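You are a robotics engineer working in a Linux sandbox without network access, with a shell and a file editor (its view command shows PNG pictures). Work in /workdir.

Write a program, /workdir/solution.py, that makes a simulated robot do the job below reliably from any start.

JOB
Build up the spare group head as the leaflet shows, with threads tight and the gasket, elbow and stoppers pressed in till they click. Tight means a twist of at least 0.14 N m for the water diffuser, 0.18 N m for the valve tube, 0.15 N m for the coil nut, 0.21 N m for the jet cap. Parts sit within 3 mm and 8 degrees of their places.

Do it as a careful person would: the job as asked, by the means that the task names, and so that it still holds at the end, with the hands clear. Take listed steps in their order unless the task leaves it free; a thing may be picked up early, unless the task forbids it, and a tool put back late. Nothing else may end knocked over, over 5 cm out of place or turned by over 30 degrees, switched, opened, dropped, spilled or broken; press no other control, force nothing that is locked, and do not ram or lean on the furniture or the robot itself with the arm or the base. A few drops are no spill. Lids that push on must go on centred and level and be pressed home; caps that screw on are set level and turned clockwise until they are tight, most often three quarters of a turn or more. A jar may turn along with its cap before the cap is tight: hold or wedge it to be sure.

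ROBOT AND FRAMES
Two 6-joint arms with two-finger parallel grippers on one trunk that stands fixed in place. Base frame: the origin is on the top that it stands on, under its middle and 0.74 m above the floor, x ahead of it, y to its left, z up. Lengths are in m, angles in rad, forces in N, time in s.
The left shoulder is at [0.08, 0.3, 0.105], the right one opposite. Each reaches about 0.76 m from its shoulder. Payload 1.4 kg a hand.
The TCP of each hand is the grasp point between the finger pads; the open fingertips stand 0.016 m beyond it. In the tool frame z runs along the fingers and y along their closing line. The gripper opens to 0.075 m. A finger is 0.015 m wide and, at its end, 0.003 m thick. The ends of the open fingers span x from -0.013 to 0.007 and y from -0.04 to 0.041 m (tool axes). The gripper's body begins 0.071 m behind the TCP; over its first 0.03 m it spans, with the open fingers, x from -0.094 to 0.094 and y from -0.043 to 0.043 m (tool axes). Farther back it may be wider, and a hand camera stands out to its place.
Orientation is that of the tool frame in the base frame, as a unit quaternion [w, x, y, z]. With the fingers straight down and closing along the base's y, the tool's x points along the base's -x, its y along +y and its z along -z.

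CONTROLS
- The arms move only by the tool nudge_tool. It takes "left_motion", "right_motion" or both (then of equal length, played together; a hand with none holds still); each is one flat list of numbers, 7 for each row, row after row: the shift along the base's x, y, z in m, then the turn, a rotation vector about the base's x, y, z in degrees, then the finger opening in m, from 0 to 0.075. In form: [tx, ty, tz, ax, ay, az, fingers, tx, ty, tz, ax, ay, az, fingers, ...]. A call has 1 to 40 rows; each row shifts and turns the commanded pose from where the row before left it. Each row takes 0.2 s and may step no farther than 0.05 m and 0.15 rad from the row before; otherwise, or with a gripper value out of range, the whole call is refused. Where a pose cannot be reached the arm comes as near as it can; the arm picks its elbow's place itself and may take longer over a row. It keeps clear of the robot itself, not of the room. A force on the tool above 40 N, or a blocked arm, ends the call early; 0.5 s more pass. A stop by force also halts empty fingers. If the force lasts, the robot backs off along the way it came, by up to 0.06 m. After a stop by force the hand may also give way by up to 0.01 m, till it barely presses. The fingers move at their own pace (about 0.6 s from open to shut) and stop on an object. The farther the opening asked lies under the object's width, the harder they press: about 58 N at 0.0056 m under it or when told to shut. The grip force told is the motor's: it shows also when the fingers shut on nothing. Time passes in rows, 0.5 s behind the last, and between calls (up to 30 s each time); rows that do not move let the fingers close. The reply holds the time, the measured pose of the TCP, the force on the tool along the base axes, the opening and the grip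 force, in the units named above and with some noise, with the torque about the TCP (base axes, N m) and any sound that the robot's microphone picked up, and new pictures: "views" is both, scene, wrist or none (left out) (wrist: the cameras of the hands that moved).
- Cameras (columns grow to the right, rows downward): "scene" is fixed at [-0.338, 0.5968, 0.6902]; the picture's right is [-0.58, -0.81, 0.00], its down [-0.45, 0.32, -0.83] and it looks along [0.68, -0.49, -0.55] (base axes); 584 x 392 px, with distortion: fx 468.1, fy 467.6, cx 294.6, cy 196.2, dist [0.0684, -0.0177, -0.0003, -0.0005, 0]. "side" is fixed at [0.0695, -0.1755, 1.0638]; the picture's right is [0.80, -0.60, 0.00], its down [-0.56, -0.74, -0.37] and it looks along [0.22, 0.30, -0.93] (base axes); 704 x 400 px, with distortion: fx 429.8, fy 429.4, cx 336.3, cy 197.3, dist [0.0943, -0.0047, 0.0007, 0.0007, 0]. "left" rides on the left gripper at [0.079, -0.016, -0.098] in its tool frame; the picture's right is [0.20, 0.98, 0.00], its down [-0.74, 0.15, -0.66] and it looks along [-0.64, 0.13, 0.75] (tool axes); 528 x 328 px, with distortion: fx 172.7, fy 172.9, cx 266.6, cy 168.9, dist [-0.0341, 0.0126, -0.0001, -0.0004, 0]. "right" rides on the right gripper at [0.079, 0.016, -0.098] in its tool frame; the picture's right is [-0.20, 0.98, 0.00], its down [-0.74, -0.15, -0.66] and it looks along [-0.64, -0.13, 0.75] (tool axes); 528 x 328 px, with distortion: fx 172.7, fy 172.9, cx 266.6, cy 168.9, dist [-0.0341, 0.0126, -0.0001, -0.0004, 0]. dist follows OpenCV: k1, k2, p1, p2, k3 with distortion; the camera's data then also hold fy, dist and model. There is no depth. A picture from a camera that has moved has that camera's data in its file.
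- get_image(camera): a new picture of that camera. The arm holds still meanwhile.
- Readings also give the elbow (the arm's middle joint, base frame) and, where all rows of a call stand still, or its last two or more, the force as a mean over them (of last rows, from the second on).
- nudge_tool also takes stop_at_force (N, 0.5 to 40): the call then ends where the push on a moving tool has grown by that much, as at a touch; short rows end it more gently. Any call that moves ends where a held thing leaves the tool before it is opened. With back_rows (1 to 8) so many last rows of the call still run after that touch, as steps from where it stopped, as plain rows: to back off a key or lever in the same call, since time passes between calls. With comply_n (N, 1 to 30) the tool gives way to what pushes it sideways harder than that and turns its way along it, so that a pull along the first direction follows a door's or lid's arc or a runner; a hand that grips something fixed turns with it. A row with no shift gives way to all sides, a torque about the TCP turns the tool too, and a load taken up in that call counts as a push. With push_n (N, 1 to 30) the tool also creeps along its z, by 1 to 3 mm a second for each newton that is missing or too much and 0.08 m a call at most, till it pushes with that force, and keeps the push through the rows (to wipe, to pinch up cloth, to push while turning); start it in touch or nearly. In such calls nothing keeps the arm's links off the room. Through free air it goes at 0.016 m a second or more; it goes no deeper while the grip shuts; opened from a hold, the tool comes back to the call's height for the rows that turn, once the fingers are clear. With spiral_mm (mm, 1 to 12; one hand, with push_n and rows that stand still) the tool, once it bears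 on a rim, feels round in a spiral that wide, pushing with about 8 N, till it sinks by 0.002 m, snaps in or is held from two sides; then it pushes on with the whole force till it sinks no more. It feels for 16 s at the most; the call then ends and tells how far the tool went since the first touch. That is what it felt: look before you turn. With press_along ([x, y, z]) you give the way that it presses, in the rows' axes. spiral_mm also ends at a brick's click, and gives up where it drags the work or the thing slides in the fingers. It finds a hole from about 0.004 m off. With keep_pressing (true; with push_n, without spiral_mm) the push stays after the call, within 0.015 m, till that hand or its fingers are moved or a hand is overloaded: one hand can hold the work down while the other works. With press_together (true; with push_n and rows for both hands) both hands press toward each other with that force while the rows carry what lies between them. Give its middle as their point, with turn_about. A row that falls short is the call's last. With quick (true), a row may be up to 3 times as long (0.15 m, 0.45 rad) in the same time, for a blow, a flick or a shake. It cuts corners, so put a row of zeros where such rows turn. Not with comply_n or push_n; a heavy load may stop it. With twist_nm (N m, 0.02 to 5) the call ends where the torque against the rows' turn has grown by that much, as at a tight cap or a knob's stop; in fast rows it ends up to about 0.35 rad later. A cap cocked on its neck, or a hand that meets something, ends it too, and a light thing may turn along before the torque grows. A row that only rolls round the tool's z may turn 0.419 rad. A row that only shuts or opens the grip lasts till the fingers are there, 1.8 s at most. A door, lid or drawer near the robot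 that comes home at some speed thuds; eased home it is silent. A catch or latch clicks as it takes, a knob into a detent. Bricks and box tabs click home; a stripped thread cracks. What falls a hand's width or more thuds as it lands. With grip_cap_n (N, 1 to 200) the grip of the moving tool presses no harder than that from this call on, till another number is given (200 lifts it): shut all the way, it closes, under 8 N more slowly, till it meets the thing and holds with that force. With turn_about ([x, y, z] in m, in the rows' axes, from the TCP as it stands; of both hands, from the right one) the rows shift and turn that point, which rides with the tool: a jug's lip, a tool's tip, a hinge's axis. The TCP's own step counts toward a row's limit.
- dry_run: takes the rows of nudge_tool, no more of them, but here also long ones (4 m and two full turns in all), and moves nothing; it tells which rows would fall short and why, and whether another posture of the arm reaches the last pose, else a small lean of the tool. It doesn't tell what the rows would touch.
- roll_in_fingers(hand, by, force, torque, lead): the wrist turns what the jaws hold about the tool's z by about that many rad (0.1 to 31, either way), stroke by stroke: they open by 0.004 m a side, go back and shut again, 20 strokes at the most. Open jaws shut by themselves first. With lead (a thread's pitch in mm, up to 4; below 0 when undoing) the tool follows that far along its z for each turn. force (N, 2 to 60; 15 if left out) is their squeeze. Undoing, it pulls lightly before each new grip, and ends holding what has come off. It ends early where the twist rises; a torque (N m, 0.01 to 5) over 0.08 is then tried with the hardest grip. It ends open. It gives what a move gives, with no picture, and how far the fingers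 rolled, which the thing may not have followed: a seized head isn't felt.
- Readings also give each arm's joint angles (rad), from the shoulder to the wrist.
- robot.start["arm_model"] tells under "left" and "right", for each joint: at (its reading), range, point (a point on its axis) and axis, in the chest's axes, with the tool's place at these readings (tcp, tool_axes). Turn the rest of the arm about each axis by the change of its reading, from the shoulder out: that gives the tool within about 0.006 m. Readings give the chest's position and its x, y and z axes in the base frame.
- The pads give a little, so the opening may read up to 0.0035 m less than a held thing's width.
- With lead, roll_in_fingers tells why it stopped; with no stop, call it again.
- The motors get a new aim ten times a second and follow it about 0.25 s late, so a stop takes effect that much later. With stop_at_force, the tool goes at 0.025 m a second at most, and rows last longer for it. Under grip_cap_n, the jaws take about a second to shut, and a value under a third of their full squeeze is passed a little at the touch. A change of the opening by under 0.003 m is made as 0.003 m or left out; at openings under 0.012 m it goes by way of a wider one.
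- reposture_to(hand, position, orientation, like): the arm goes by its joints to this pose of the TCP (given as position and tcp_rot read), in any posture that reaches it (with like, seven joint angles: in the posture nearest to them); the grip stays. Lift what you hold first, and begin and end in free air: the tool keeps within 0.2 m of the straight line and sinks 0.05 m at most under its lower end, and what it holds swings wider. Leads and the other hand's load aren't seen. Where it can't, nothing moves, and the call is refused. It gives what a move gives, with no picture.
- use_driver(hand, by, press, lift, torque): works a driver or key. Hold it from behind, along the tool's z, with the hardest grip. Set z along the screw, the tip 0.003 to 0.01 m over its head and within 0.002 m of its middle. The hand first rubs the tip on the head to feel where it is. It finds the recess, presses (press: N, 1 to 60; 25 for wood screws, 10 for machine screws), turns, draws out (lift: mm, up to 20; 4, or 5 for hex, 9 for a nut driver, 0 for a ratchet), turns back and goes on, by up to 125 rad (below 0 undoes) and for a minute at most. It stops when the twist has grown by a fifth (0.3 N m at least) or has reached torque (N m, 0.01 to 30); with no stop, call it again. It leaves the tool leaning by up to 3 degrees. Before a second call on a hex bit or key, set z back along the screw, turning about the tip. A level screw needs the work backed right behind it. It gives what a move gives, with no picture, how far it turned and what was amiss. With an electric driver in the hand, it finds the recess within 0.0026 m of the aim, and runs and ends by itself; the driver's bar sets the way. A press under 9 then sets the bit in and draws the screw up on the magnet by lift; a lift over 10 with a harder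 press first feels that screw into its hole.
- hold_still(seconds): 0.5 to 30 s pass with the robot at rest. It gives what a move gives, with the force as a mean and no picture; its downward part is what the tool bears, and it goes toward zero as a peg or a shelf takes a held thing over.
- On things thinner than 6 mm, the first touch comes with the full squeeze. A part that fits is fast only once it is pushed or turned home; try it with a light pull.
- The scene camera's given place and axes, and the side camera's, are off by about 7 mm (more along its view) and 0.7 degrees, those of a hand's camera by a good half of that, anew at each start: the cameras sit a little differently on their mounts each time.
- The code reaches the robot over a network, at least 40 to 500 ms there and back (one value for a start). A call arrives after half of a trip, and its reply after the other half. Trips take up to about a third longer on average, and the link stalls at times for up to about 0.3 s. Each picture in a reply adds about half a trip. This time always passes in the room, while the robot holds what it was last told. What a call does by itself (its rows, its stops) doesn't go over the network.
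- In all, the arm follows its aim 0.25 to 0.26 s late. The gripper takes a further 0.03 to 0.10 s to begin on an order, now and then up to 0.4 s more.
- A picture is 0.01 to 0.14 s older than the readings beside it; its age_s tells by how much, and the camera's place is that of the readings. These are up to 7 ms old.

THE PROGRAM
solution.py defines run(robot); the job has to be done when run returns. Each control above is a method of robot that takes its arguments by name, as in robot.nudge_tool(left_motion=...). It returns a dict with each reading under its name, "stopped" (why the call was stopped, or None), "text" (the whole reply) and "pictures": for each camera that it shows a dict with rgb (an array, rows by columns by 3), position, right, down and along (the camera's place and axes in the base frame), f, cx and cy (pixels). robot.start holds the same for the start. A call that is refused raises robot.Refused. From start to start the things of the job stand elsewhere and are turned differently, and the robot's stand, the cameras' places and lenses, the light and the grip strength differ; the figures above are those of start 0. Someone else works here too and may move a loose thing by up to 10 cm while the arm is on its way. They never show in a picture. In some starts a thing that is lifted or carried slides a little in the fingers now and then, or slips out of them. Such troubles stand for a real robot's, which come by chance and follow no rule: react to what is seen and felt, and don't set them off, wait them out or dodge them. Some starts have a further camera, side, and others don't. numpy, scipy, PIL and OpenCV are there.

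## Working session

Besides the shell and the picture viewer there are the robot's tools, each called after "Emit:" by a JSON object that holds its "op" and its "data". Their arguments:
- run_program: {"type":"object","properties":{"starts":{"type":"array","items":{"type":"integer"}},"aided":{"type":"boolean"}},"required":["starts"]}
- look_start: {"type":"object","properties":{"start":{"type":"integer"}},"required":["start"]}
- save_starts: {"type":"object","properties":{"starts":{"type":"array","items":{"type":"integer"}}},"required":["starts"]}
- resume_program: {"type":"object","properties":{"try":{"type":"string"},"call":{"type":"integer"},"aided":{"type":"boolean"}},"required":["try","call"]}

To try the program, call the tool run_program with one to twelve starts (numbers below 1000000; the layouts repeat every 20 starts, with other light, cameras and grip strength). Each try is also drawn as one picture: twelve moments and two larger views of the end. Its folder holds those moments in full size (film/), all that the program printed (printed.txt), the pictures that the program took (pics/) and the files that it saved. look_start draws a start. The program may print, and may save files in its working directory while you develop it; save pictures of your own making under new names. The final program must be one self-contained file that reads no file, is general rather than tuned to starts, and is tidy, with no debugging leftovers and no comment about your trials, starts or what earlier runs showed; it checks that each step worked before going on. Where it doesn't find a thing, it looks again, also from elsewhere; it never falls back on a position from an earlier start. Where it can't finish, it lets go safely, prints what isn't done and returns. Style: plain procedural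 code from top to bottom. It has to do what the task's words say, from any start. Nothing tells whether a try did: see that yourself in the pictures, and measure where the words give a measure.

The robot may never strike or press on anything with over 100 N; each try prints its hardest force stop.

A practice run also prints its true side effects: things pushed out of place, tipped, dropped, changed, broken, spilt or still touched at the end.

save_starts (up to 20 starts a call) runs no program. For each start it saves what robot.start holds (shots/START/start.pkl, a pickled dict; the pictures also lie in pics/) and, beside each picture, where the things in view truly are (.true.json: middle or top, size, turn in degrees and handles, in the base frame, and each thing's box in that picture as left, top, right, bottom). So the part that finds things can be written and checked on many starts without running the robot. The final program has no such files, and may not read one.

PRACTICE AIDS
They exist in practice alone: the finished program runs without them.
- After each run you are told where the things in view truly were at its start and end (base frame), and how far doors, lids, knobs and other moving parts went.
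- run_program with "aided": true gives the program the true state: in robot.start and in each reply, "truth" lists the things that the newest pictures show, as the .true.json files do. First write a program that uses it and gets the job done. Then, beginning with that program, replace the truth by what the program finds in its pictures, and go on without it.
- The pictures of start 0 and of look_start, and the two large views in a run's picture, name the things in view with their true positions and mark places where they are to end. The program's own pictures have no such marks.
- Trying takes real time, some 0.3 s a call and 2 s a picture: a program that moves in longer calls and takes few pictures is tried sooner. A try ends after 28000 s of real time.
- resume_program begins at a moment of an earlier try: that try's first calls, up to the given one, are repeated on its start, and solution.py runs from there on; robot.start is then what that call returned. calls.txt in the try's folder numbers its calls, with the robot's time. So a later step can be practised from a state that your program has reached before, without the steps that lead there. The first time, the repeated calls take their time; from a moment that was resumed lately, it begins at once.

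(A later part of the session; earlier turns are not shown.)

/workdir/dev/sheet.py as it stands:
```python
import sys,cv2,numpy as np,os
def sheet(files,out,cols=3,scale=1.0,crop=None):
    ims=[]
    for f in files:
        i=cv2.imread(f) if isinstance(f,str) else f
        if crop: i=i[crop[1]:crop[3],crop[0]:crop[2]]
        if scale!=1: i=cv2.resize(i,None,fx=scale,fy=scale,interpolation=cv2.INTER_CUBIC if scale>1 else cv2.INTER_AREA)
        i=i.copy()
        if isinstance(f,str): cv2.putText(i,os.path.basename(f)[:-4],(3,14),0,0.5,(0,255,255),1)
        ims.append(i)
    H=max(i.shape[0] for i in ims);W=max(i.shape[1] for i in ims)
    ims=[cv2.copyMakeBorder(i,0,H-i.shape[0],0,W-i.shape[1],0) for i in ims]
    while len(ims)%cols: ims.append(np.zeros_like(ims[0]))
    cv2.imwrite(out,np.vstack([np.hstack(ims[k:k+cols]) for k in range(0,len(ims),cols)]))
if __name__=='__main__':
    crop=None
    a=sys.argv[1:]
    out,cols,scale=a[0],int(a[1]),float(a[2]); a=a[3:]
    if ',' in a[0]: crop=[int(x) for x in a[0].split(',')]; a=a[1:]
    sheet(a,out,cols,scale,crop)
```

```bash
cd /workdir; cat dev/src/c_arms.py dev/src/d_pictures.py
```

```text
# ---------------------------------------------------------------- arms
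# job.state holds what is learnt from the pictures, with its covariance in job.doubt. For each arm: the
# errors of the six joint readings, of the base's place and of the tool's length, and a twist of the
# camera on its mount. For the head and each tray: x, y and yaw.

JOINTS = [0, 1, 3, 4, 5, 6]
LEFT_CAMERA = frame(Rotation.from_rotvec([-34.36, -27.96, 74.70], degrees=True).as_matrix(), [79.9, -16.1, -102.4])


def new_hand(name, index):
    model, side = job.reply["arm_model"][name], 1 - 2 * index
    chest = np.array(job.reply["chest position"])
    axes = np.array(model["axis"])[JOINTS]
    tool_axes = Rotation.from_matrix(np.array(model["tool_axes"]).T).as_matrix()
    hand = SimpleNamespace(
        name=name, side=side, zero=np.array(model["at"])[JOINTS], limits=np.array(model["range"])[JOINTS],
        pivots=1000 * (np.array(model["point"])[JOINTS] + chest), axes=axes / norm(axes, axis=1)[:, None],
        home=frame(tool_axes, 1000 * (model["tcp"] + chest)),
        camera=np.diag([1, side, 1, 1]) @ LEFT_CAMERA @ np.diag([side, 1, 1, 1]),
        errors=slice(16 * index, 16 * index + 10), mount=slice(16 * index + 10, 16 * index + 16), held=None)
    hand.base = hand.pivots[0, :2]
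    centre = hand.pivots[5] + hand.axes[5] * ((hand.pivots[4] - hand.pivots[5]) @ hand.axes[5])
    hand.wrist = moved(inv(hand.home), centre)
    hand.links = norm(np.diff([*hand.pivots[1:4], centre], axis=0), axis=1)
    hand.shape_at_zero = arm_shape(hand, hand.home[None])[0][0]
    hand.aim, hand.width = read_pose(hand), opening(hand)
    return hand


def read_pose(hand):
    turn = Rotation.from_quat(np.roll(job.reply[hand.name + "_tcp_rot"], -1))
    return frame(turn.as_matrix(), 1000 * np.array(job.reply[hand.name + "_position"]))


def read_angles(hand):
    return np.array(job.reply[hand.name + "_joint angles"])[JOINTS]


def opening(hand):
    return 1000 * job.reply[hand.name + "_width"]


def force(hand):
    return np.array(job.reply[hand.name + "_wrist_force"])


def chain(hand, angles):
    """The tool's pose at these joint angles, and each joint's twist."""
    pose, pivots, axes = np.eye(4), [], []
    for pivot, axis, angle in zip(hand.pivots, hand.axes, angles - hand.zero):
        pivots.append(moved(pose, pivot))
        axes.append(pose[:3, :3] @ axis)
        turn = rotation(axis * angle)
        pose = pose @ frame(turn, pivot - turn @ pivot)
    return pose @ hand.home, np.c_[np.cross(pivots, axes), axes].T


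def arm_shape(hand, poses):
    """For tool poses: the six joints' angles in the arm's own terms, and the places of the wrist's two motors."""
    tool_x, tool_z = poses[:, :3, 0], poses[:, :3, 2]
    centre = poses[:, :3, :3] @ hand.wrist + poses[:, :3, 3]
    swing = np.arctan2(centre[:, 1] - hand.base[1], centre[:, 0] - hand.base[0])
    out, up = np.c_[np.cos(swing), np.sin(swing), 0 * swing], np.array([0, 0, 1])
    pitch = np.arctan2((tool_z * out).sum(1), -tool_z[:, 2])
    bend = np.arcsin(np.clip((tool_z * np.cross(up, out)).sum(1), -1, 1))
    ahead = out * np.cos(pitch)[:, None] + up * np.sin(pitch)[:, None]
    roll = np.arctan2((np.cross(ahead, -tool_x) * tool_z).sum(1), -(ahead * tool_x).sum(1))
    elbow_end = centre + hand.links[2] * (up * np.cos(pitch)[:, None] - out * np.sin(pitch)[:, None])
    reach = ((elbow_end - [*hand.base, 0]) * out).sum(1) - norm(hand.pivots[1, :2] - hand.base)
    rise = elbow_end[:, 2] - hand.pivots[1, 2]
    upper, fore, chord = hand.links[0], hand.links[1], np.hypot(reach, rise)
    lift = np.arctan2(rise, reach) + np.arccos(np.clip((upper ** 2 + chord ** 2 - fore ** 2) / (2 * upper * chord), -1, 1))
    fold = np.arccos(np.clip((chord ** 2 - upper ** 2 - fore ** 2) / (2 * upper * fore), -1, 1))
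    angles = np.c_[swing * hand.axes[0, 2], -lift, fold, lift - fold - pitch, bend * hand.axes[4, 0],
                   -roll * hand.axes[5, 2]]
    return angles, np.stack([elbow_end, centre + 40 * ahead], 1)


def solve_arm(hand, goals):
    """The joint readings at which the tool truly has these poses."""
    errors = job.state[hand.errors]
    angles = arm_shape(hand, at(*-errors[6:9]) @ np.reshape(goals, (-1, 4, 4)) @ at(z=-errors[9]))[0]
    return angles - hand.shape_at_zero + hand.zero - errors[:6]


def reach_margin(hand, goals):
    """How many degrees the tightest joint stays from its limit."""
    angles = solve_arm(hand, goals)
    return np.degrees(np.minimum(angles - hand.limits[:, 0], hand.limits[:, 1] - angles).min(1))


def true_pose(hand, pose, angles):
    errors = job.state[hand.errors]
    bent = chain(hand, angles + errors[:6])[0] @ inv(chain(hand, angles)[0])
    return at(*errors[6:9]) @ bent @ pose @ at(z=errors[9])


def where(hand):
    return true_pose(hand, read_pose(hand), read_angles(hand))


def as_read(hand, goal):
    """What the readings will say when the tool truly has this pose."""
    errors, angles = job.state[hand.errors], solve_arm(hand, goal)[0]
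    bent = chain(hand, angles + errors[:6])[0] @ inv(chain(hand, angles)[0])
    return inv(bent) @ at(*-errors[6:9]) @ goal @ at(z=-errors[9])


# ---------------------------------------------------------------- motion

def command(control, **arguments):
    reply = getattr(job.robot, control)(**arguments)
    job.reply = {**job.reply, **reply}
    return reply


def steps(hand, start, goal, pace):
    """Poses along a straight line; the wrist rolls the way that its joint allows."""
    radials = [bearing(pose[:2, 3] - hand.base) for pose in (start, goal)]
    first, last = (radial + wrap(yaw_of(pose) - radial) for radial, pose in zip(radials, (start, goal)))
    level = at(yaw=-first) @ start
    tilt = untwist(inv(level) @ at(yaw=-last) @ goal) * [0, 0, 0, 1, 1, 1]
    shift = goal[:3, 3] - start[:3, 3]
    count = int(max(norm(shift) / pace, (abs(last - first) + np.degrees(norm(tilt))) / min(8, pace / 2))) + 1
    return [frame((at(yaw=first + share * (last - first)) @ level @ twist(share * tilt))[:3, :3],
                  start[:3, 3] + share * shift) for share in np.arange(1, count + 1) / count]


def play(hand, poses, width=None, rest=0, **options):
    """Leads the commanded pose through these poses, given as they will be read."""
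    hand.width = hand.width if width is None else float(np.clip(width, 0, 75))
    poses = list(poses) + [poses[-1] if poses else hand.aim] * rest
    views = options.pop("views", "none")
    for first in range(0, len(poses), 40):
        rows = []
        for pose in poses[first:first + 40]:
            turn = untwist(pose @ inv(hand.aim))[3:]
            rows += [*(pose[:3, 3] - hand.aim[:3, 3]) / 1000, *np.degrees(turn), hand.width / 1000]
            hand.aim = pose
        reply = command("nudge_tool", views=views if first + 40 >= len(poses) else "none",
                        **{hand.name + "_motion": [float(number) for number in rows]}, **options)
        if reply["stopped"] or "out of reach" in reply["text"] or "push_n" in options:
            hand.aim = read_pose(hand)
            if not {"push_n", "stop_at_force", "twist_nm"} & set(options):
                raise Trouble(reply["stopped"] or "the %s arm fell short" % hand.name)
            break
    return reply


def move(hand, *goals, pace=30, **options):
    """Goes through these true poses in straight lines."""
    poses = [hand.aim]
    for goal in goals:
        poses += steps(hand, poses[-1], as_read(hand, goal), pace)
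    return play(hand, poses[1:], **options)


def correct(hand, goal, pace=10, **options):
    """Shifts the command by what the tool still lacks of the goal."""
    now, goal = read_pose(hand), as_read(hand, goal)
    aim = frame(goal[:3, :3] @ now[:3, :3].T @ hand.aim[:3, :3], hand.aim[:3, 3] + goal[:3, 3] - now[:3, 3])
    return play(hand, steps(hand, hand.aim, aim, pace), **options)


def settle(hand, goal, within=0.5, tries=4):
    for _ in range(tries):
        miss = untwist(inv(where(hand)) @ goal)
        if norm(miss[:3]) < within and np.degrees(norm(miss[3:])) < 2 * within:
            break
        correct(hand, goal)


def raised(pose, by):
    return at(z=by) @ pose


# ---------------------------------------------------------------- pictures

def new_view(hand, reply):
    picture = reply["pictures"][hand.name]
    view = SimpleNamespace(
        hand=hand, pose=read_pose(hand), angles=read_angles(hand), width=opening(hand),
        focal=np.array([picture["f"], picture["fy"]]), centre=np.array([picture["cx"], picture["cy"]]),
        lens=np.array(picture["dist"]), image=(255 * (picture["rgb"] / 255) ** 0.7).astype("f4"), blockers=[])
    view.grain = grain_of(view.image)
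    aim_view(view)
    return view


def aim_view(view):
    """Places the picture's camera by the present calibration, and masks the gripper out."""
    hand = view.hand
    view.mount = hand.camera @ twist(job.state[hand.mount])
    view.tool = true_pose(hand, view.pose, view.angles)
    view.camera = view.tool @ view.mount
    mask = np.zeros(view.image.shape[:2], "u1")
    hulls = [np.add(hull, [0, view.width / 2, 0]) * [1, side, 1] for hull in FINGER_HULLS for side in (1, -1)]
    for hull in hulls + [GRIPPER_HULL]:
        corners = pixels(view, moved(inv(view.mount), hull))
        cv2.fillConvexPoly(mask, cv2.convexHull(np.round(corners).astype("i4")), 1)
    mask[:2], mask[-2:], mask[:, :2], mask[:, -2:] = 1, 1, 1, 1
    view.free = cv2.dilate(mask, np.ones((3, 3), "u1")) == 0


def look(hand, *goals, **options):
    return new_view(hand, move(hand, *goals, rest=2, views="wrist", **options))


def grain_of(image):
    """A map of the picture's edges: the direction doubled as a complex number, the size up to one."""
    smooth = cv2.GaussianBlur(image, (0, 0), 0.6)
    across, down = (cv2.Scharr(smooth, cv2.CV_32F, k, 1 - k, scale=1 / 32) for k in (1, 0))
    energy = (across ** 2 + down ** 2).sum(2)
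    floor = 9 + 3 * np.median(energy)
    return ((across + 1j * down) ** 2).sum(2) / (cv2.dilate(energy, np.ones((3, 3))) + floor)


def pixels(view, points):
    """Where points, given in the camera's frame, show in the picture."""
    depth = np.maximum(points[..., 2], 1e-3)
    x, y = points[..., 0] / depth, points[..., 1] / depth
    square = np.minimum(x * x + y * y, 6)
    k1, k2, p1, p2, k3 = view.lens
    gain = 1 + square * (k1 + square * (k2 + square * k3))
    bent = np.stack([x * gain + 2 * p1 * x * y + p2 * (square + 2 * x * x),
                     y * gain + p1 * (square + 2 * y * y) + 2 * p2 * x * y], -1)
    return np.clip(bent * view.focal + view.centre, -3000, 3000)


def project(view, points):
    return pixels(view, moved(inv(view.camera), points))


def sample(image, spots, how=cv2.INTER_LINEAR):
    flat = np.asarray(spots, "f4").reshape(-1, 2)
    rows = np.resize(flat, (len(flat) // 1024 + 1, 1024, 2))
    found = cv2.remap(image, rows, None, how, borderMode=cv2.BORDER_REPLICATE)
    return found.reshape(-1, *image.shape[2:])[:len(flat)].reshape(*spots.shape[:-1], *image.shape[2:])


def nearest(image, spots):
    index = np.clip(spots + 0.5, 0, np.array(image.shape[1::-1]) - 1).astype(int)
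    return image[index[..., 1], index[..., 0]]


def outline(view, shape, pose, spacing=2):
    """The shape's edges that the camera can see, as points and directions in the shape's frame."""
    eye = (inv(pose) @ view.camera)[:3, 3]
    step = max(0.8, spacing * norm(eye) / view.focal[0])
    edges = np.vstack([piece for solid in shape for piece in solid_edges(solid, eye, step)])
    edges = edges[~hidden(shape, eye, edges[:, :3])]
    for other, other_pose in view.blockers:
        if other is not shape:
            into = inv(other_pose) @ pose
            edges = edges[~hidden(other, moved(into, eye), moved(into, edges[:, :3]), 1)]
    return edges


def trace(view, edges, into_camera):
    """The edge points' pixels and their normals in the picture."""
    points = edges[:, :3] @ np.swapaxes(into_camera[..., :3, :3], -1, -2) + into_camera[..., None, :3, 3]
    spots = pixels(view, points)
    along = pixels(view, points + 0.2 * edges[:, 3:] @ np.swapaxes(into_camera[..., :3, :3], -1, -2)) - spots
    along /= norm(along, axis=-1, keepdims=True) + 1e-9
    return points, spots, along[..., ::-1] * [-1, 1]


def agreement(view, edges, into_camera, free):
    """For each pose, how well the picture's edges agree with these, summed, and how many are in view."""
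    _, spots, normals = trace(view, edges, into_camera)
    seen = nearest(free, spots)
    grain = sample(view.grain.view("f4").reshape(*free.shape, 2), spots)
    doubled = normals[..., 0] ** 2 - normals[..., 1] ** 2, 2 * normals[..., 0] * normals[..., 1]
    return (seen * (grain[..., 0] * doubled[0] + grain[..., 1] * doubled[1])).sum(-1), seen.sum(-1)


def edge_equations(view, edges, into_camera, reach, free):
    """Normal equations for a twist of the shape that lays its edges on the nearest ones in the picture."""
    points, spots, normals = trace(view, edges, into_camera)
    seen = nearest(free, spots)
    edges, points, spots, normals = edges[seen], points[seen], spots[seen], normals[seen]
    if len(edges) < 3:
        return np.zeros((6, 6)), np.zeros(6)
    offsets = np.arange(-reach - 1, reach + 1.1, 0.5)
    across = spots[:, None] + normals[:, None] * offsets[:, None]
    profile = sum(sample(view.image, across + k * normals[:, None, ::-1] * [-1, 1], cv2.INTER_CUBIC)
                  for k in (-0.7, 0, 0.7)) / 3
    slope = norm(profile[:, 2:] - profile[:, :-2], axis=2)
    before, here, after, offsets = slope[:, :-2], slope[:, 1:-1], slope[:, 2:], offsets[2:-2]
    merit = (here > before) * (here >= after) * np.minimum(here, 60) ** 0.5 * np.exp(-(offsets / reach) ** 2)
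    best = np.arange(len(edges)), merit.argmax(1)
    bend = np.minimum(before[best] - 2 * here[best] + after[best], -1e-6)
    miss = offsets[best[1]] + np.clip(0.25 * (before[best] - after[best]) / bend, -0.5, 0.5)
    weight = (merit[best] > 0) * np.clip((here[best] - 3) / 20, 0, 1) / (1 + (4 * miss / reach) ** 2) / 0.7 ** 2
    pull = np.stack([((pixels(view, points + 0.1 * axis) - spots) * normals).sum(1) / 0.1
                     for axis in into_camera[:3, :3].T], 1)
    slopes = np.c_[pull, np.cross(edges[:, :3], pull)]
    return slopes.T @ (slopes * weight[:, None]), slopes.T @ (weight * miss)


def fit(views, shape, guess, doubt, reaches=(3, 2, 2, 1.5, 1.5), start=None):
    """Lays a shape on the pictures. Returns its pose, the covariance and how well the edges agree."""
    pose, belief = guess if start is None else start, inv(doubt)
    for reach in reaches:
        square, pull = belief.copy(), -belief @ untwist(inv(guess) @ pose)
        for view in views:
            more = edge_equations(view, outline(view, shape, pose), inv(view.camera) @ pose, reach, view.free)
            square, pull = square + more[0], pull + more[1]
        pose = pose @ twist(np.linalg.solve(square, pull))
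    total, count = scores(views, shape, pose, [pose])
    return SimpleNamespace(pose=pose, doubt=inv(square), total=total[0], count=count[0],
                           match=total[0] / (count[0] + 10))


def scores(views, shape, typical, poses, spacing=2):
    """The agreement and the count of edge points for many poses that look much like the typical one."""
    total, count = np.zeros(len(poses)), np.zeros(len(poses))
    for view in views:
        edges = outline(view, shape, typical, spacing)
        for first in range(0, len(poses) * (len(edges) > 0), 500):
            more = agreement(view, edges, inv(view.camera) @ np.array(poses[first:first + 500]), view.free)
            total[first:first + 500] += more[0]
            count[first:first + 500] += more[1]
    return total, count


def seek(views, shape, guess, xs, ys, yaws=(0,), zs=(0,), spacing=2):
    """The best of a grid of poses around the guess."""
    poses = [guess @ at(*offset) for offset in grid(xs, ys, zs, yaws)]
    total, count = scores(views, shape, guess, poses, spacing)
    return poses[np.argmax(total / np.sqrt(count + 10))]


def span(half, step):
    return step * np.arange(-round(half / step), round(half / step) + 1)


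# ---------------------------------------------------------------- calibration

BODIES = {"head": slice(32, 35), "left tray": slice(35, 38), "right tray": slice(38, 41)}


def start_calibration():
    arm = np.r_[np.radians([1, 1, 1, 1.5, 1.5, 2]), 1.5, 1.5, 2.5, 3, 2.7, 2.7, 4.5, np.radians([0.3] * 3)]
    job.state, job.doubt = np.zeros(41), np.diag(np.r_[arm, arm, np.ones(9)] ** 2)


def body_pose(body):
    x, y, yaw = job.state[BODIES[body]]
    return at(x, y, 0, np.degrees(yaw))


def put_body(body, pose, sigma, angle):
    """Sets a body's place afresh, with this doubt in mm and degrees."""
    rows = BODIES[body]
    job.state[rows] = *pose[:2, 3], np.radians(yaw_of(pose))
    job.doubt[rows], job.doubt[:, rows] = 0, 0
    job.doubt[rows, rows] = np.diag([sigma, sigma, np.radians(angle)]) ** 2


def learn(slopes, prior, change, posterior):
    """Takes a fitted twist, whose prior was that of the state plus noise, into the state."""
    gain = job.doubt @ slopes.T @ inv(prior)
    job.state = job.state + gain @ change
    job.doubt = job.doubt - gain @ (prior - posterior) @ gain.T


def finger_edges(hand, width):
    pieces = []
    for side in (1, -1):
        for start, end in FINGER_EDGES[:2 if side == -hand.side and width < 70 else 3]:
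            edges = line(np.add(start, [0, width / 2, 0]), np.add(end, [0, width / 2, 0]), 2.5)
            pieces.append(edges * [1, side, 1, 1, side, 1])
    return np.vstack(pieces)


def calibrate_mount(hand, views):
    """Finds where the camera sits on the gripper, from the outline of the fingers."""
    everywhere = np.ones_like(views[0].free)
    mounts = np.array([hand.camera @ at(*offset) for offset in grid(span(9, 1), span(9, 1), span(14, 2))])
    merit = sum(agreement(view, finger_edges(hand, view.width)[::3], inv(mounts), everywhere)[0] for view in views)
    mount, belief = mounts[merit.argmax()], inv(spread(2.7, 2.7, 4.5, 0.3, 0.3, 0.3))
    for reach in (3, 2, 2, 1.5, 1.5, 1.5):
        square, pull, across = belief.copy(), -belief @ untwist(inv(hand.camera) @ mount), -carry_twist(mount)
        for view in views:
            more = edge_equations(view, finger_edges(hand, view.width), inv(mount), reach, everywhere)
            square += across.T @ more[0] @ across * 2 / len(views)
            pull += across.T @ more[1] * 2 / len(views)
        mount = mount @ twist(np.linalg.solve(square, pull))
    job.state[hand.mount] = untwist(inv(hand.camera) @ mount)
    job.doubt[hand.mount, hand.mount] = inv(square) + spread(0.2, 0.2, 0.3, 0.02, 0.02, 0.02)


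def body_doubt(view, body):
    """How the body's pose, as it appears in the picture, depends on the state, and its covariance."""
    hand, into = view.hand, inv(body_pose(body))
    slopes = np.zeros((6, len(job.state)))
    joints = chain(hand, view.angles + job.state[hand.errors][:6])[1]
    slopes[:, hand.errors] = -carry_twist(into) @ np.c_[joints, np.eye(6, 3), np.r_[view.tool[:3, 2], 0, 0, 0]]
    slopes[:, hand.mount] = -carry_twist(into @ view.camera)
    slopes[:2, BODIES[body]], slopes[5, BODIES[body]] = into[:2, :3] * [1, 1, 0], [0, 0, 1]
    noise = carry_twist(into @ view.tool)
    return slopes, slopes @ job.doubt @ slopes.T + noise @ spread(0.6, 0.6, 0.6, 0.27, 0.27, 0.22) @ noise.T


def observe(view, body, shape, reaches=(3, 2, 2, 1.5, 1.5), start=None, least=0.3):
    """Fits a body in one picture and learns from it. Returns its pose as the camera sees it, or None."""
    aim_view(view)
    slopes, prior = body_doubt(view, body)
    found = fit([view], shape, body_pose(body), prior, reaches, start)
    change = untwist(inv(body_pose(body)) @ found.pose)
    if found.match < least or change @ inv(prior) @ change > 40:
        return None
    seen = inv(view.camera) @ found.pose
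    learn(slopes, prior, change, found.doubt)
    aim_view(view)
    return view.camera @ seen
```

```bash
cd /workdir; cat dev/src/e_room.py dev/src/g_handling.py
```

```text
# ---------------------------------------------------------------- the room
# Obstacles are kept as a map of heights. job.ground holds the furniture; the head, the trays and the parts are
# drawn on it, and the map is widened by three margins: for the fingertips, the fingers and the rest of the hand.

CELL, CORNER, CELLS = 2, np.array([-200, -800]), (800, 420)
MARGINS = np.array([2, 5, 11])


def cells(points):
    return (np.asarray(points)[..., :2] - CORNER) / CELL


def rim_points(solid):
    corners = circle(solid.middle, solid.radius, 0, 5)[:, :2] if solid.corners is None else solid.corners
    return np.array([[*corner, z] for corner in corners for z in (solid.low, solid.high)])


def map_room(*without):
    """Draws the map afresh, without these parts."""
    heights = np.zeros(CELLS, "f4")
    for body in ("left tray", "right tray"):
        rim = np.round(cells(moved(body_pose(body), rim_points(TRAY[0])[::2]))).astype("i4")
        cv2.fillConvexPoly(heights, rim, FLOOR)
        cv2.polylines(heights, [rim], True, TRAY[0].high, 2)
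    things = [(HEAD, body_pose("head")), (ROBOT, at())]
    things += [(SHAPES[part.name], part.pose) for part in job.parts + job.stands
               if part.pose is not None and not any(part is other for other in without)]
    solids = [moved(pose, rim_points(solid)) for shape, pose in things for solid in shape]
    for points in sorted(solids, key=lambda points: points[:, 2].max()):
        cv2.fillConvexPoly(heights, cv2.convexHull(np.round(cells(points)).astype("i4")), points[:, 2].max())
    heights = np.maximum(heights, job.ground)
    job.heights = np.array([cv2.dilate(heights, cv2.getStructuringElement(cv2.MORPH_ELLIPSE, (size, size)))
                            for size in 2 * (MARGINS // CELL) + 1]) + (MARGINS[:, None, None] - 2)


def hand_points(hand, width):
    """Points all over the hand, in the tool's frame, each with the number of its margin."""
    points = []
    for z in (16, 12, 8, 2, -4, -12, -20, -30, -40, -50, -62):
        front = np.interp(z, [-66, -36, 7], [-92, -47, -7.5])
        thick = np.interp(z, [-62, -16, 16], [27, 7.6, 3.3])
        points += [[x, side * (width / 2 + y), z, z < -4] for side in (1, -1)
                   for x in np.linspace(front, 7.5, 3 - int(front) // 20)
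                   for y in (0, np.interp(x, [front, max(front + 1, -8)], [3 + max(0, -z - 40), thick]))]
    body = grid(np.linspace(-94, 10, 6), np.linspace(-1, 1, 5) * max(43, width / 2 + 28), [-68, -104], [2])
    camera = grid([60, 80, 100], np.array([-23, 0, 23]) - 16 * hand.side, [-88, -128], [2])
    return np.vstack([points, body, camera])


def clearance(hand, poses, width, least_margin=0, load=None):
    """How high the hand, the wrist and the load stay above the map in each of these poses."""
    points = hand_points(hand, width)
    if load is not None:
        points = np.vstack([points, np.c_[load, np.zeros(len(load))]])
    motors = (arm_shape(hand, poses)[1][:, :, None] + 38 * np.vstack([np.eye(3)[:2], -np.eye(3)]))
    places = np.hstack([points[:, :3] @ np.swapaxes(poses[:, :3, :3], 1, 2) + poses[:, None, :3, 3],
                        motors.reshape(len(poses), -1, 3)])
    margin = np.r_[np.maximum(points[:, 3], least_margin), [2] * 10].astype(int)
    index = np.clip(cells(places) + 0.5, 0, np.array(CELLS[::-1]) - 1).astype(int)
    return (places[..., 2] - job.heights[margin, index[..., 1], index[..., 0]]).min(1)


def load_points(hand):
    if hand.held is not None:
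        return moved(hand.held.grip, np.vstack([rim_points(solid) for solid in SHAPES[hand.held.name]]))


def polar(hand, radius, swing, z, lean):
    return posture([*hand.base + radius * rotation([0, 0, np.radians(swing)])[:2, 0], z], swing, lean)


def route(hand, goal, width):
    """The shortest way to the goal that keeps well clear of everything, over two stops at the most."""
    start, load = where(hand), load_points(hand)
    stops = [raised(end, by) for end in (start, goal) for by in (25, 50, 80, 120)]
    stops += [polar(hand, radius, hand.side * swing, z, lean) for swing in range(-80, 61, 20)
              for radius, z, lean in ((200, 130, 0), (280, 120, 10), (360, 110, 15), (440, 110, 20), (520, 110, 30),
                                      (240, 190, 20), (320, 180, 25), (400, 180, 25), (480, 170, 30))]
    stops = [start, goal] + [stop for stop in stops if reach_margin(hand, stop)[0] > 2]
    room = clearance(hand, np.array(stops), width, 2, load)
    known = {}

    def passable(first, second):
        if first != second and (first, second) not in known:
            poses = np.array(steps(hand, stops[first], stops[second], 8))
            ends = [room[end] if end < 2 else 0 for end in (first, second)]
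            near = [norm(poses[:, :2, 3] - stops[end][:2, 3], axis=1) < 6 for end in (first, second)]
            least = np.minimum(0, np.minimum(ends[0] * near[0], ends[1] * near[1]) - 3 * (near[0] | near[1]))
            known[first, second] = (reach_margin(hand, poses).min() > 0.5
                                    and (clearance(hand, poses, width, 2, load) >= least).all())
        return first == second or known[first, second]

    places = np.array([[*stop[:3, 3], *60 * stop[:2, 0]] for stop in stops])
    apart = norm(places[:, None] - places, axis=2) + 30 * (1 - np.eye(len(stops)))
    for pair in np.argsort(apart[0][:, None] + apart + apart[1], axis=None):
        first, second = divmod(pair, len(stops))
        if passable(0, first) and passable(second, 1) and passable(first, second):
            return [stops[stop] for stop in dict.fromkeys([first, second, 1]) if stop]
    raise Trouble("no clear way for the %s arm" % hand.name)


def travel(hand, goal, width=None, **options):
    map_room(hand.held)
    widest = opening(hand) if width is None else max(width, opening(hand))
    stops = route(hand, goal, widest)
    return move(hand, *[stop for stop in stops[:-1] for _ in range(2)], goal, width=width, **options)


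def strain(hand, poses, width, rise):
    """How awkward each tool pose is, with the way down to it from this height; inf where it is impossible."""
    cost = np.zeros(len(poses))
    for height in np.linspace(0, rise, 2 + int(rise / 20)):
        lifted = at(z=height) @ poses
        margin, room = reach_margin(hand, lifted), clearance(hand, lifted, width)
        spare = clearance(hand, at(z=8) @ lifted, width + 6, 1)
        cost = np.maximum(cost, np.where((margin > 1.5) & (room > 0), 0, np.inf)
                          + np.maximum(7 - margin, 0) + np.clip(5 - spare, 0, 20) / 3)
    angles = np.degrees(arm_shape(hand, poses)[0])
    return cost + np.abs(angles[:, 4]) / 15 + (angles[:, 5] / 60) ** 2


# ---------------------------------------------------------------- handling

def grips(how, lean):
    """The tool's poses, in the part's frame, in which it may hold the part."""
    headings = np.arange(0, 360, 10)
    if how.turn:
        headings = np.arange(0, 360, how.turn) + (90 if how.turn != 90 else 0)
    return np.array([posture([0, 0, how.hold], heading, lean) @ at(0, aside, how.depth - TIP)
                     for heading in headings for aside in {how.aside, -how.aside}])


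def plan_carry(hand, part, how, seat, rise):
    """The least awkward way for this hand to take the part to the seat: its cost, the grip and the seat's pose."""
    best, width = (np.inf, None, None), min(75, how.width + 9)
    yaws = [0] if how.keyed else np.arange(0, 360, 10)
    for lean in (0, 5, 10, 15, 20, 25, 30, 35, 40, -10, -20):
        holds = grips(how, lean)
        pick = strain(hand, part.pose @ holds, width, 30) + abs(lean) / 4
        for index in range(len(holds)) if how.keyed else [pick.argmin()]:
            seats = np.array([seat @ at(yaw=yaw) for yaw in yaws])
            cost = pick[index] + strain(hand, at(z=how.drop + 4) @ seats @ holds[index], how.width + 5, rise - how.drop)
            if cost.min() < best[0]:
                best = cost.min(), holds[index], seats[cost.argmin()]
    return best


def others(*without):
    return [(SHAPES[part.name], part.pose) for part in job.parts
            if part.pose is not None and not any(part is other for other in without)]


def refit(views, part, sigma):
    """Lays a part that stands at a known height on the pictures."""
    shape, turns = SHAPES[part.name], any(solid.corners is not None for solid in SHAPES[part.name])
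    guess = seek(views, shape, part.pose, span(2 * sigma, 0.8), span(2 * sigma, 0.8))
    return fit(views, shape, part.pose, spread(sigma, sigma, 0.5, 0.3, 0.3, 5 if turns else 0.01), start=guess)


def pick_up(hand, part, how, hold):
    width = min(75, how.width + 12)
    travel(hand, raised(part.pose @ hold, 40), width)
    for height, sigma in ((40, 3), (SHAPES[part.name][0].high * 0 + 14, 1.5)):
        settle(hand, raised(part.pose @ hold, height), 1)
        view = look(hand)
        found = refit([view], part, sigma)
        DEBUG(view, part, found, 'pick')
        part.pose = at(*found.pose[:2, 3], part.pose[2, 3], yaw_of(found.pose))
    settle(hand, raised(part.pose @ hold, 14), 0.6)
    correct(hand, part.pose @ hold, 5)
    settle(hand, part.pose @ hold, 0.7)
    view = look(hand)
    found = refit([view], part, 0.7)
    DEBUG(view, part, found, 'low')
    part.grip = inv(view.tool) @ found.pose
    part.grip[1, 3] = inv(hold)[1, 3]
    play(hand, [], 0, rest=6, grip_cap_n=how.squeeze)
    note('  gripped', job.robot.n, opening(hand), job.reply[hand.name+'_grasp_force'])
    hand.held = part
    move(hand, raised(where(hand), 35), pace=10)
    see_load(hand, look(hand))


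def see_load(hand, view):
    part = hand.held
    guess = part.grip.copy()
    found = fit([view], SHAPES[part.name], view.tool @ guess, spread(1, 1, 0.5, 1, 1, 1))
    DEBUG(view, part, found, 'held')
    part.grip = inv(view.tool) @ found.pose


def built():
    return HEAD


def line_up(hand, seat):
    """Brings the held part over its seat, which is given in the head's frame. Returns the tool's goal."""
    for _ in range(2):
        view = look(hand)
        view.blockers = [(SHAPES[hand.held.name], view.tool @ hand.held.grip)] + others(hand.held)
        head = observe(view, "head", HEAD, least=0.2)
        view.blockers = []
        see_load(hand, view)
        goal = head @ seat @ inv(hand.held.grip)
        settle(hand, goal, 0.4)
    return goal


def lower(hand, goal, stage=4):
    """Goes down to the goal by stages. Returns how far above it the tool was stopped."""
    while True:
        gap = where(hand)[2, 3] - goal[2, 3]
        if gap < 0.7:
            return gap
        correct(hand, raised(goal, max(gap - stage, 0)), 2)
        note('  low', job.robot.n, (where(hand)[:3,3]-goal[:3,3]).round(1), 'lag %.1f'%(read_pose(hand)[2,3]-hand.aim[2,3]), force(hand), true_local(hand.held.name))
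        if where(hand)[2, 3] - goal[2, 3] > gap - 0.3 and read_pose(hand)[2, 3] - hand.aim[2, 3] > 5:
            return gap


def twist_felt(hand, count=3):
    """The mean torque with which the hand is turning clockwise."""
    total = 0
    for _ in range(count):
        total += play(hand, [], rest=1)[hand.name + "_wrist_torque"][2]
    return total / count


def screw(hand, part, how, seat):
    """Turns a part that sits on its thread clockwise, stroke by stroke, until it is tight."""
    hold, width = posture([0, 0, how.hold], 90) @ at(z=how.depth - TIP), how.width + 10
    period, stroke = how.turn or 10, 120
    map_room(part)
    centre, yaw = seat[:3, 3], yaw_of(part.pose)
    for count in range(20):
        yaws = yaw + np.arange(0, 360, period)
        sweeps = np.array([at(*centre, first - by) @ hold for first in yaws for by in range(0, stroke + 21, 20)])
        cost = strain(hand, at(z=4) @ sweeps, width, 0).reshape(len(yaws), -1).max(1)
        cost += np.abs(np.diff(arm_shape(hand, sweeps)[0][:, 5].reshape(len(yaws), -1))).max(1) * 100
        if np.isinf(cost.min()):
            raise Trouble("no room to turn the %s" % part.name)
        first = at(*centre, yaws[cost.argmin()]) @ hold
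        move(hand, first, width=width)
        settle(hand, first, 0.7)
        play(hand, [], 0, rest=6, grip_cap_n=200)
        start = raised(hand.aim, -2)
        reply = play(hand, [start @ at(yaw=by) for by in np.arange(8, stroke + 1, 8)], twist_nm=0.15)
        note('stroke',job.robot.n,where(hand)[:3,3].round(1),opening(hand),job.reply[hand.name+'_wrist_torque'],true_local(part.name))
        if reply["stopped"]:
            for _ in range(20):
                felt = twist_felt(hand)
                note('felt %.2f' % felt, true_local(part.name))
                if felt > 1.8 * how.torque + 0.06:
                    play(hand, [], width, rest=3)
                    return
                play(hand, [hand.aim @ at(yaw=2)])
        yaw = yaw_of(where(hand) @ inv(hold))
        play(hand, [], width, rest=2)
    raise Trouble("the %s did not come tight" % part.name)


def press(hand, part, how, seat):
    """Pushes a part that lies on its seat home with the fingertips."""
    top = max(solid.high for solid in SHAPES[part.name])
    map_room(part)
    poses = np.array([seat @ posture([0, 0, top], heading) @ at(z=-TIP) for heading in range(0, 360, 10)])
    goal = poses[strain(hand, at(z=12) @ poses, how.press, 20).argmin()]
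    travel(hand, raised(goal, 25), how.press)
    settle(hand, raised(goal, 10))
    for _ in range(20):
        reply = play(hand, [raised(hand.aim, -2.5), raised(hand.aim, -5)])
        note('  press', job.robot.n, (where(hand)[:3,3]-goal[:3,3]).round(1), force(hand), true_local(part.name))
        if "snap" in reply["text"] or "click" in reply["text"] or force(hand)[2] > 35:
            break
    move(hand, raised(goal, 25))
```

```bash
cd /workdir; cat dev/tools.py; cat solution.py; cat dev/n.sh dev/build.py
```

```text
import sys,os,pickle,json,glob,copy
sys.path.insert(0,'/workdir/dev')
import build
for _f in sorted(glob.glob('/workdir/dev/src/*.py')): exec(compile(open(_f).read(),_f,'exec'),globals())
from sheet import sheet
np.set_printoptions(precision=2,suppress=True,linewidth=170)
def load(fn):
    out=[];f=open(fn,'rb')
    while True:
        try: out.append(pickle.load(f))
        except EOFError: return out
def offline(start):
    job.reply=dict(start);start_calibration();job.left,job.right=new_hand('left',0),new_hand('right',1)
def view_of(r,h):
    job.reply={**job.reply,**r};return new_view(getattr(job,h),r)
def draw(view,items,scale=3,crop=None,rot=True,label=''):
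    im=np.clip(view.image[...,::-1],0,255).astype('u1');x0=y0=0
    if crop is not None:
        x0,y0,x1,y1=[int(v) for v in crop];x0,y0=int(np.clip(x0,-300,528)),int(np.clip(y0,-300,328));x1,y1=x0+int(crop[2]-crop[0]),y0+int(crop[3]-crop[1])
        im=cv2.copyMakeBorder(im,400,400,400,400,0)[y0+400:y1+400,x0+400:x1+400]
    im=cv2.resize(im,None,fx=scale,fy=scale,interpolation=cv2.INTER_CUBIC)
    for k,it in enumerate(items):
        if isinstance(it,tuple):
            uv=project(view,moved(it[1],outline(view,it[0],it[1],2.5)[:,:3]));uv=uv[nearest(view.free,uv)]
        else: uv=it
        for u in uv:
            if np.abs(u).max()<2500: cv2.circle(im,tuple((((u-[x0,y0]+.5)*scale-.5)*16).astype(int)),12,[(255,0,255),(0,0,255),(0,255,255),(255,255,0)][k%4],-1,cv2.LINE_AA,4)
    if rot: im=cv2.rotate(im,cv2.ROTATE_180)
    if label: cv2.putText(im,label,(2,12),0,.45,(0,255,255),1)
    return im
def around(view,items,point,half=30,size=240,label=''):
    u=project(view,np.array(point,float));return draw(view,items,size/(2*half),(u[0]-half,u[1]-half,u[0]+half,u[1]+half),label=label)
class Logged:
    """Passes calls to the robot and keeps them in log.pkl."""
    def __init__(s,robot,first=0): s.r=robot;s.n=first;s.Refused=robot.Refused;s.start=robot.start;s.put('start',{},robot.start)
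    def put(s,name,kw,r):
        r={**r,'pictures':{k:v for k,v in r.get('pictures',{}).items() if name!='start' or k in('left','right')}}
        with open('log.pkl','ab') as f: pickle.dump((s.n,name,kw,r),f)
    def __getattr__(s,name):
        def call(**kw):
            snap(s.n);r=getattr(s.r,name)(**kw);s.n+=1;s.put(name,kw,r)
            for h in(job.left,job.right): h.last_aim=h.aim;h.last_width=h.width
            t=extra_text(r)
            if t: note(f'  #{s.n} {name}:',t)
            return r
        return call
def extra_text(r): return ' | '.join(l for l in r['text'].split('\n') if not l.startswith(('clock','left_','right_','chest','left joints','right joints','truth','stops so far')))
def note(*a):
    if not hasattr(job,'robot'): return print(*a)
    with open('notes.txt','a') as f: print(*a,file=f)
def checkpoint(name):
    d={k:v for k,v in vars(job).items() if k not in('robot','views')};d['reply']={k:v for k,v in job.reply.items() if k!='pictures'}
    pickle.dump((job.robot.n,d),open(f'cp_{name}.pkl','wb'));note('CHECKPOINT',name,'call',job.robot.n)
def restore(robot,path):
    n,d=pickle.load(open('/workdir/runs/'+path,'rb'));vars(job).update(d);job.robot=Logged(robot,n);job.reply={**job.reply,**robot.start}
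def truth(name,r=None):
    t=(r or job.reply).get('truth');t=t.get('things',t) if isinstance(t,dict) else t
    return [x for x in t or [] if x['name']==name]
def show(hand,tag=''):
    W=where(hand);e=untwist(read_pose(hand)@inv(hand.aim))[3:]
    note(f'#{job.robot.n}',tag,hand.name[0],W[:3,3].round(1),'lag',(read_pose(hand)[:3,3]-hand.aim[:3,3]).round(1),np.degrees(e).round(1),'F',force(hand),'M',job.reply[hand.name+'_wrist_torque'],'w',round(opening(hand),1),job.reply[hand.name+'_grasp_force'])
def save(im,name): cv2.imwrite(name+'.png',im)
DBG=[]
def DEBUG(view,part,found,tag):
    t=truth(part.name);P=found.pose;c=moved(P,[0,0,max(s.high for s in SHAPES[part.name])/2])
    if t: t=min(t,key=lambda t:norm(1000*np.array(t['centre'])-c))
    note(f'  {tag} m{found.match:.2f} n{found.count:.0f}',*(['err',(c-1000*np.array(t['centre'])).round(1),'yaw %.0f tilt %.1f/%d'%(wrap(yaw_of(P)-t['yaw']),tilt_of(P),t['tilt'])] if t else []))
    half=max(s.radius for s in SHAPES[part.name])*1.5+18
    DBG.append(around(view,[(SHAPES[part.name],P)],c,half,260,f'{job.robot.n} {tag} {found.match:.2f}'))
def flush(cols=6):
    snap(job.robot.n)
    if DBG: sheet(DBG,'dbg.png',cols)
def true_local(name,r=None):
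    H=truth('spare group head',r) or [job.true_head];job.true_head=H=H[0];H=at(1000*H['centre'][0],1000*H['centre'][1],0,H['yaw'])
    return ' '.join('<%.1f %.1f z%d-%d y%d t%d>'%(*moved(inv(H),1000*np.array(t['centre']))[:2],*np.round(1000*np.array(t['foot_top_z'])),round(wrap(t['yaw']-yaw_of(H))),t['tilt']) for t in truth(name,r))
def true_parts(things):
    out=[]
    for t in things:
        if t['name'] in SHAPES:
            P=at(1000*t['centre'][0],1000*t['centre'][1],1000*t['foot_top_z'][0],t['yaw'])
            P=P@at(y={'solenoid coil':5,'drain elbow':-6.5}.get(t['name'],0));out.append(SimpleNamespace(name=t['name'],pose=P))
    return out
def part_named(name,k=0): return [p for p in job.parts if p.name==name][k]

def snap(n):
    d={k:v for k,v in vars(job).items() if k not in('robot','views','heights','ground')};d['reply']={k:v for k,v in job.reply.items() if k!='pictures'}
    with open('snaps.pkl','ab') as f: pickle.dump((n,d),f)
    if hasattr(job,'ground') and not os.path.exists('ground.pkl'): pickle.dump(job.ground,open('ground.pkl','wb'))
def resume(robot,run,n):
    """State just before call n+1 of that run."""
    run=glob.glob('/workdir/runs/%03d_*'%run)[0];d=dict(load(run+'/snaps.pkl'))[n];vars(job).update(d)
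    if os.path.exists(run+'/ground.pkl'): job.ground=pickle.load(open(run+'/ground.pkl','rb'))
    for h in(job.left,job.right):
        h.aim,h.width=getattr(h,'last_aim',h.aim),getattr(h,'last_width',h.width)
        if job.reply.get('stopped'): h.aim=read_pose(h)
    if robot: job.robot=Logged(robot,n);job.reply={**job.reply,**robot.start}
    return job.left,job.right

def cheat_find(part):
    t=[p for p in true_parts(truth(part.name))];t=min(t,key=lambda p:norm(p.pose[:3,3]-part.pose[:3,3]));part.pose=t.pose
def take(hand,k):
    name,how=LEAFLET[k];part=part_named(name,k==15);up=how.entry-how.seat[2,3]+3
    for attempt in range(3):
        try:
            map_room(part);cost,hold,seat=plan_carry(hand,part,how,body_pose('head')@how.seat,up+10)
            note(name,'cost %.1f lean %.0f'%(cost,180-tilt_of(hold)))
            pick_up(hand,part,how,hold)
            travel(hand,raised(seat,up+15)@inv(part.grip));move(hand,raised(seat,up)@inv(part.grip),pace=8)
            goal=line_up(hand,raised(inv(body_pose('head'))@seat,up));note('over',job.robot.n,true_local(name))
            return part,how,raised(goal,-up)
        except Trouble as t:
            note('TROUBLE',t);hand.held=None;look(hand,raised(where(hand),25),width=60);cheat_find(part)
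def release(hand,part,how,rise=35):
    part.pose=where(hand)@part.grip
    play(hand,[],min(75,opening(hand)+7),rest=3);hand.held=None;note('open',true_local(part.name))
    v=look(hand,raised(where(hand),rise),pace=10);note('left',job.robot.n,true_local(part.name));DBG.append(around(v,[],part.pose[:3,3],45,260,'left'))

def seat_of(k): return body_pose('head')@LEAFLET[k][1].seat
def do(h,k,deeper=3,stage=3):
    part,how,goal=take(h,k)
    note('gap',lower(h,raised(goal,how.drop-deeper),stage),job.robot.n)
    if how.torque:
        part.pose=where(h)@part.grip;h.held=None;play(h,[],how.width+10,rest=3);note('open',true_local(part.name))
        screw(h,part,how,at(*part.pose[:2,3],how.seat[2,3]));v=look(h,raised(where(h),35),pace=10);DBG.append(around(v,[],part.pose[:3,3],45,260,'left'));note('DONE',job.robot.n,true_local(part.name))
    else: release(h,part,how)
    part.pose=seat_of(k)
def park(h): travel(h,polar(h,240,45*h.side,170,10))
import sys; sys.path.insert(0,'/workdir/dev')
from tools import *
def run(robot):
    L,R=resume(robot,21,304)
    try:
        part_named('flow jet').pose=seat_of(3);R.held=None;move(R,raised(where(R),35))
        do(R,4);do(R,5,0,2);do(R,6);park(R);do(L,7,0,2);do(L,8,6)
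    finally: flush(7)
#!/bin/bash
cd /workdir/runs; d=$(ls -d [0-9]*|tail -1); echo $d; tail -4 $d/printed.txt; cut -c1-${1:-190} $d/notes.txt; rm -f /tmp/a.png; cp $d/dbg.png /tmp/a.png 2>/dev/null
import glob,os
d=os.path.dirname(os.path.abspath(__file__))
def source(): return ''.join(open(f).read() for f in sorted(glob.glob(d+'/src/*.py')))
if __name__=='__main__': open(d+'/sol.py','w').write(source())
```

View /workdir/start0/pics/000_side.png

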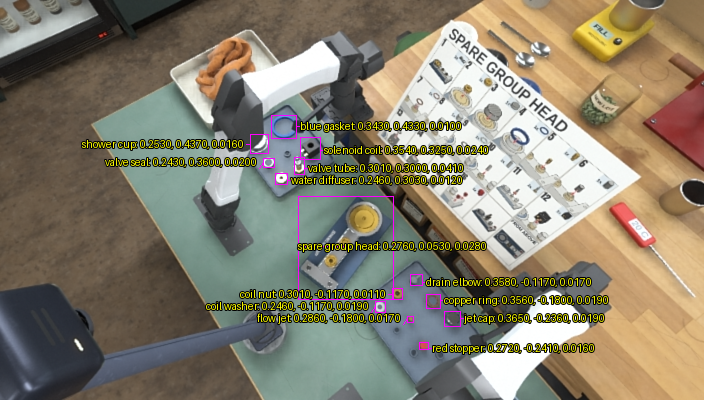

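View /workdir/start0/pics/000_scene.png

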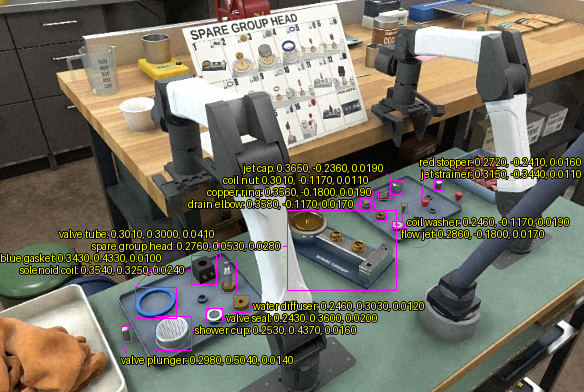

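```bash
cd /workdir; ls runs runs/023*; grep -n "" runs/023*/notes.txt | sed -n '/valve seal/,$p' | cut -c1-170 | head -70; cp runs/023*/dbg.png /tmp/a.png
```

```text
runs:
002_start0
003_start0
004_start0
005_start0
006_start0
007_start0
008_start0
009_start0
010_start0
011_start0
012_start0
013_start0
014_start0
015_start0
016_start0
017_start0
018_start0
019_start0
020_start0
021_start0
022_start0
023_start0

runs/023_start0:
calls.txt
dbg.png
film
film.png
ground.pkl
log.pkl
notes.txt
pics
printed.txt
snaps.pkl
solution.py
82:valve seal cost 0.0 lean 0
83:  pick m0.70 n93 err [ 1.   3.5 -0.3] yaw -0 tilt 0.0/0
84:  pick m0.67 n106 err [ 0.9  3.5 -0.2] yaw -0 tilt 0.1/0
85:  low m0.64 n114 err [ 1.4  3.8 -0.3] yaw -0 tilt 0.1/0
86:  gripped 545 27.0 6.8
87:  held m0.36 n86 err [2.6 2.3 0.3] yaw -1 tilt 0.1/0
88:  held m0.48 n85 err [ 1.7 -0.4 -0.5] yaw -0 tilt 0.1/1
89:  held m0.49 n85 err [ 2.7  0.6 -0.8] yaw 0 tilt 0.7/1
90:over 559 <8.0 -1.2 z61-65 y1 t1>
91:  low 560 [-0.2 -0.1  8.4] lag 1.3 [ 0.8 -0.5 -0.1] <8.9 -1.5 z58-62 y1 t1>
92:  low 561 [-0.6  1.   6.1] lag 1.0 [ 0.3 -1.7  0.9] <8.7 -2.5 z56-60 y1 t1>
93:  low 562 [-1.2 -0.2  5.8] lag 2.7 [ 0.4 -0.2  0.2] <8.9 -1.5 z55-60 y1 t2>
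94:  low 563 [ 0.  -0.1  3.7] lag 2.5 [-0.8 -0.8  0.9] <8.9 -1.5 z49-62 y4 t14>
95:  low 564 [ 0.6 -0.7  3.1] lag 3.9 [ 0.9 -0.6  2.1] <8.2 -0.3 z48-62 y5 t16>
96:  low 565 [-0.3 -1.3  2.7] lag 5.6 [ 0.5 -1.5  4.1] <8.2 -0.3 z48-62 y5 t16>
97:  low 566 [ 0.9 -0.3  2.5] lag 7.4 [ 0.2 -1.9  4.3] <8.2 -0.3 z48-62 y5 t16>
98:gap 2.7056858881944663 566
99:open <8.2 -0.3 z48-62 y5 t16>
100:left 568 <8.2 -0.3 z48-62 y5 t16>
101:valve plunger cost 10.4 lean 10
102:  pick m0.36 n48 err [ 1.2  3.4 -0.1] yaw 0 tilt 0.0/0
103:  pick m0.36 n54 err [1.3 2.9 0.1] yaw -0 tilt 0.1/0
104:  low m0.38 n58 err [2.  2.  0.3] yaw -0 tilt 0.1/0
105:  gripped 582 9.799999999999999 13.3
106:  held m0.20 n21 err [3.3 1.4 0.1] yaw -0 tilt 0.6/1
107:  held m0.41 n22 err [ 1.  -0.7 -0.2] yaw -1 tilt 0.3/1
108:  held m0.41 n22 err [1.2 0.4 0.6] yaw -0 tilt 0.7/1
109:over 596 <8.0 -1.2 z59-88 y-179 t1>
110:  low 597 [-0.1  0.  17.7] lag -0.5 [ 0.3 -0.5  0. ] <8.0 -1.2 z57-85 y-180 t1>
111:  low 598 [ 0.8 -0.4 16.2] lag 1.0 [ 0.7 -0.1  0.2] <7.3 -0.0 z56-84 y-180 t1>
112:  low 599 [ 0.3 -0.2 13.2] lag 0.9 [ 0.7 -0.6  0. ] <8.0 -1.2 z53-81 y-180 t1>
113:  low 600 [ 0.1 -0.3 10.4] lag 1.1 [-0.5  0.1 -0.3] <8.2 -0.3 z50-78 y-180 t1>
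114:  low 601 [-0.4 -0.4  8.2] lag 2.0 [0.  0.4 1.3] <8.2 -0.3 z48-76 y-180 t1>
115:  low 602 [ 0.1 -0.3  8. ] lag 4.8 [ 0.4 -1.2  2.9] <8.2 -0.3 z48-76 y-180 t1>
116:  low 603 [ 0.3 -0.7  8.1] lag 7.8 [ 0.1 -1.2  4. ] <7.3 -0.0 z48-76 y-179 t1>
117:gap 8.044900648394432 603
118:open <7.3 -0.0 z48-76 y-179 t0>
119:left 605 <7.3 -0.0 z48-76 y-179 t0>
```

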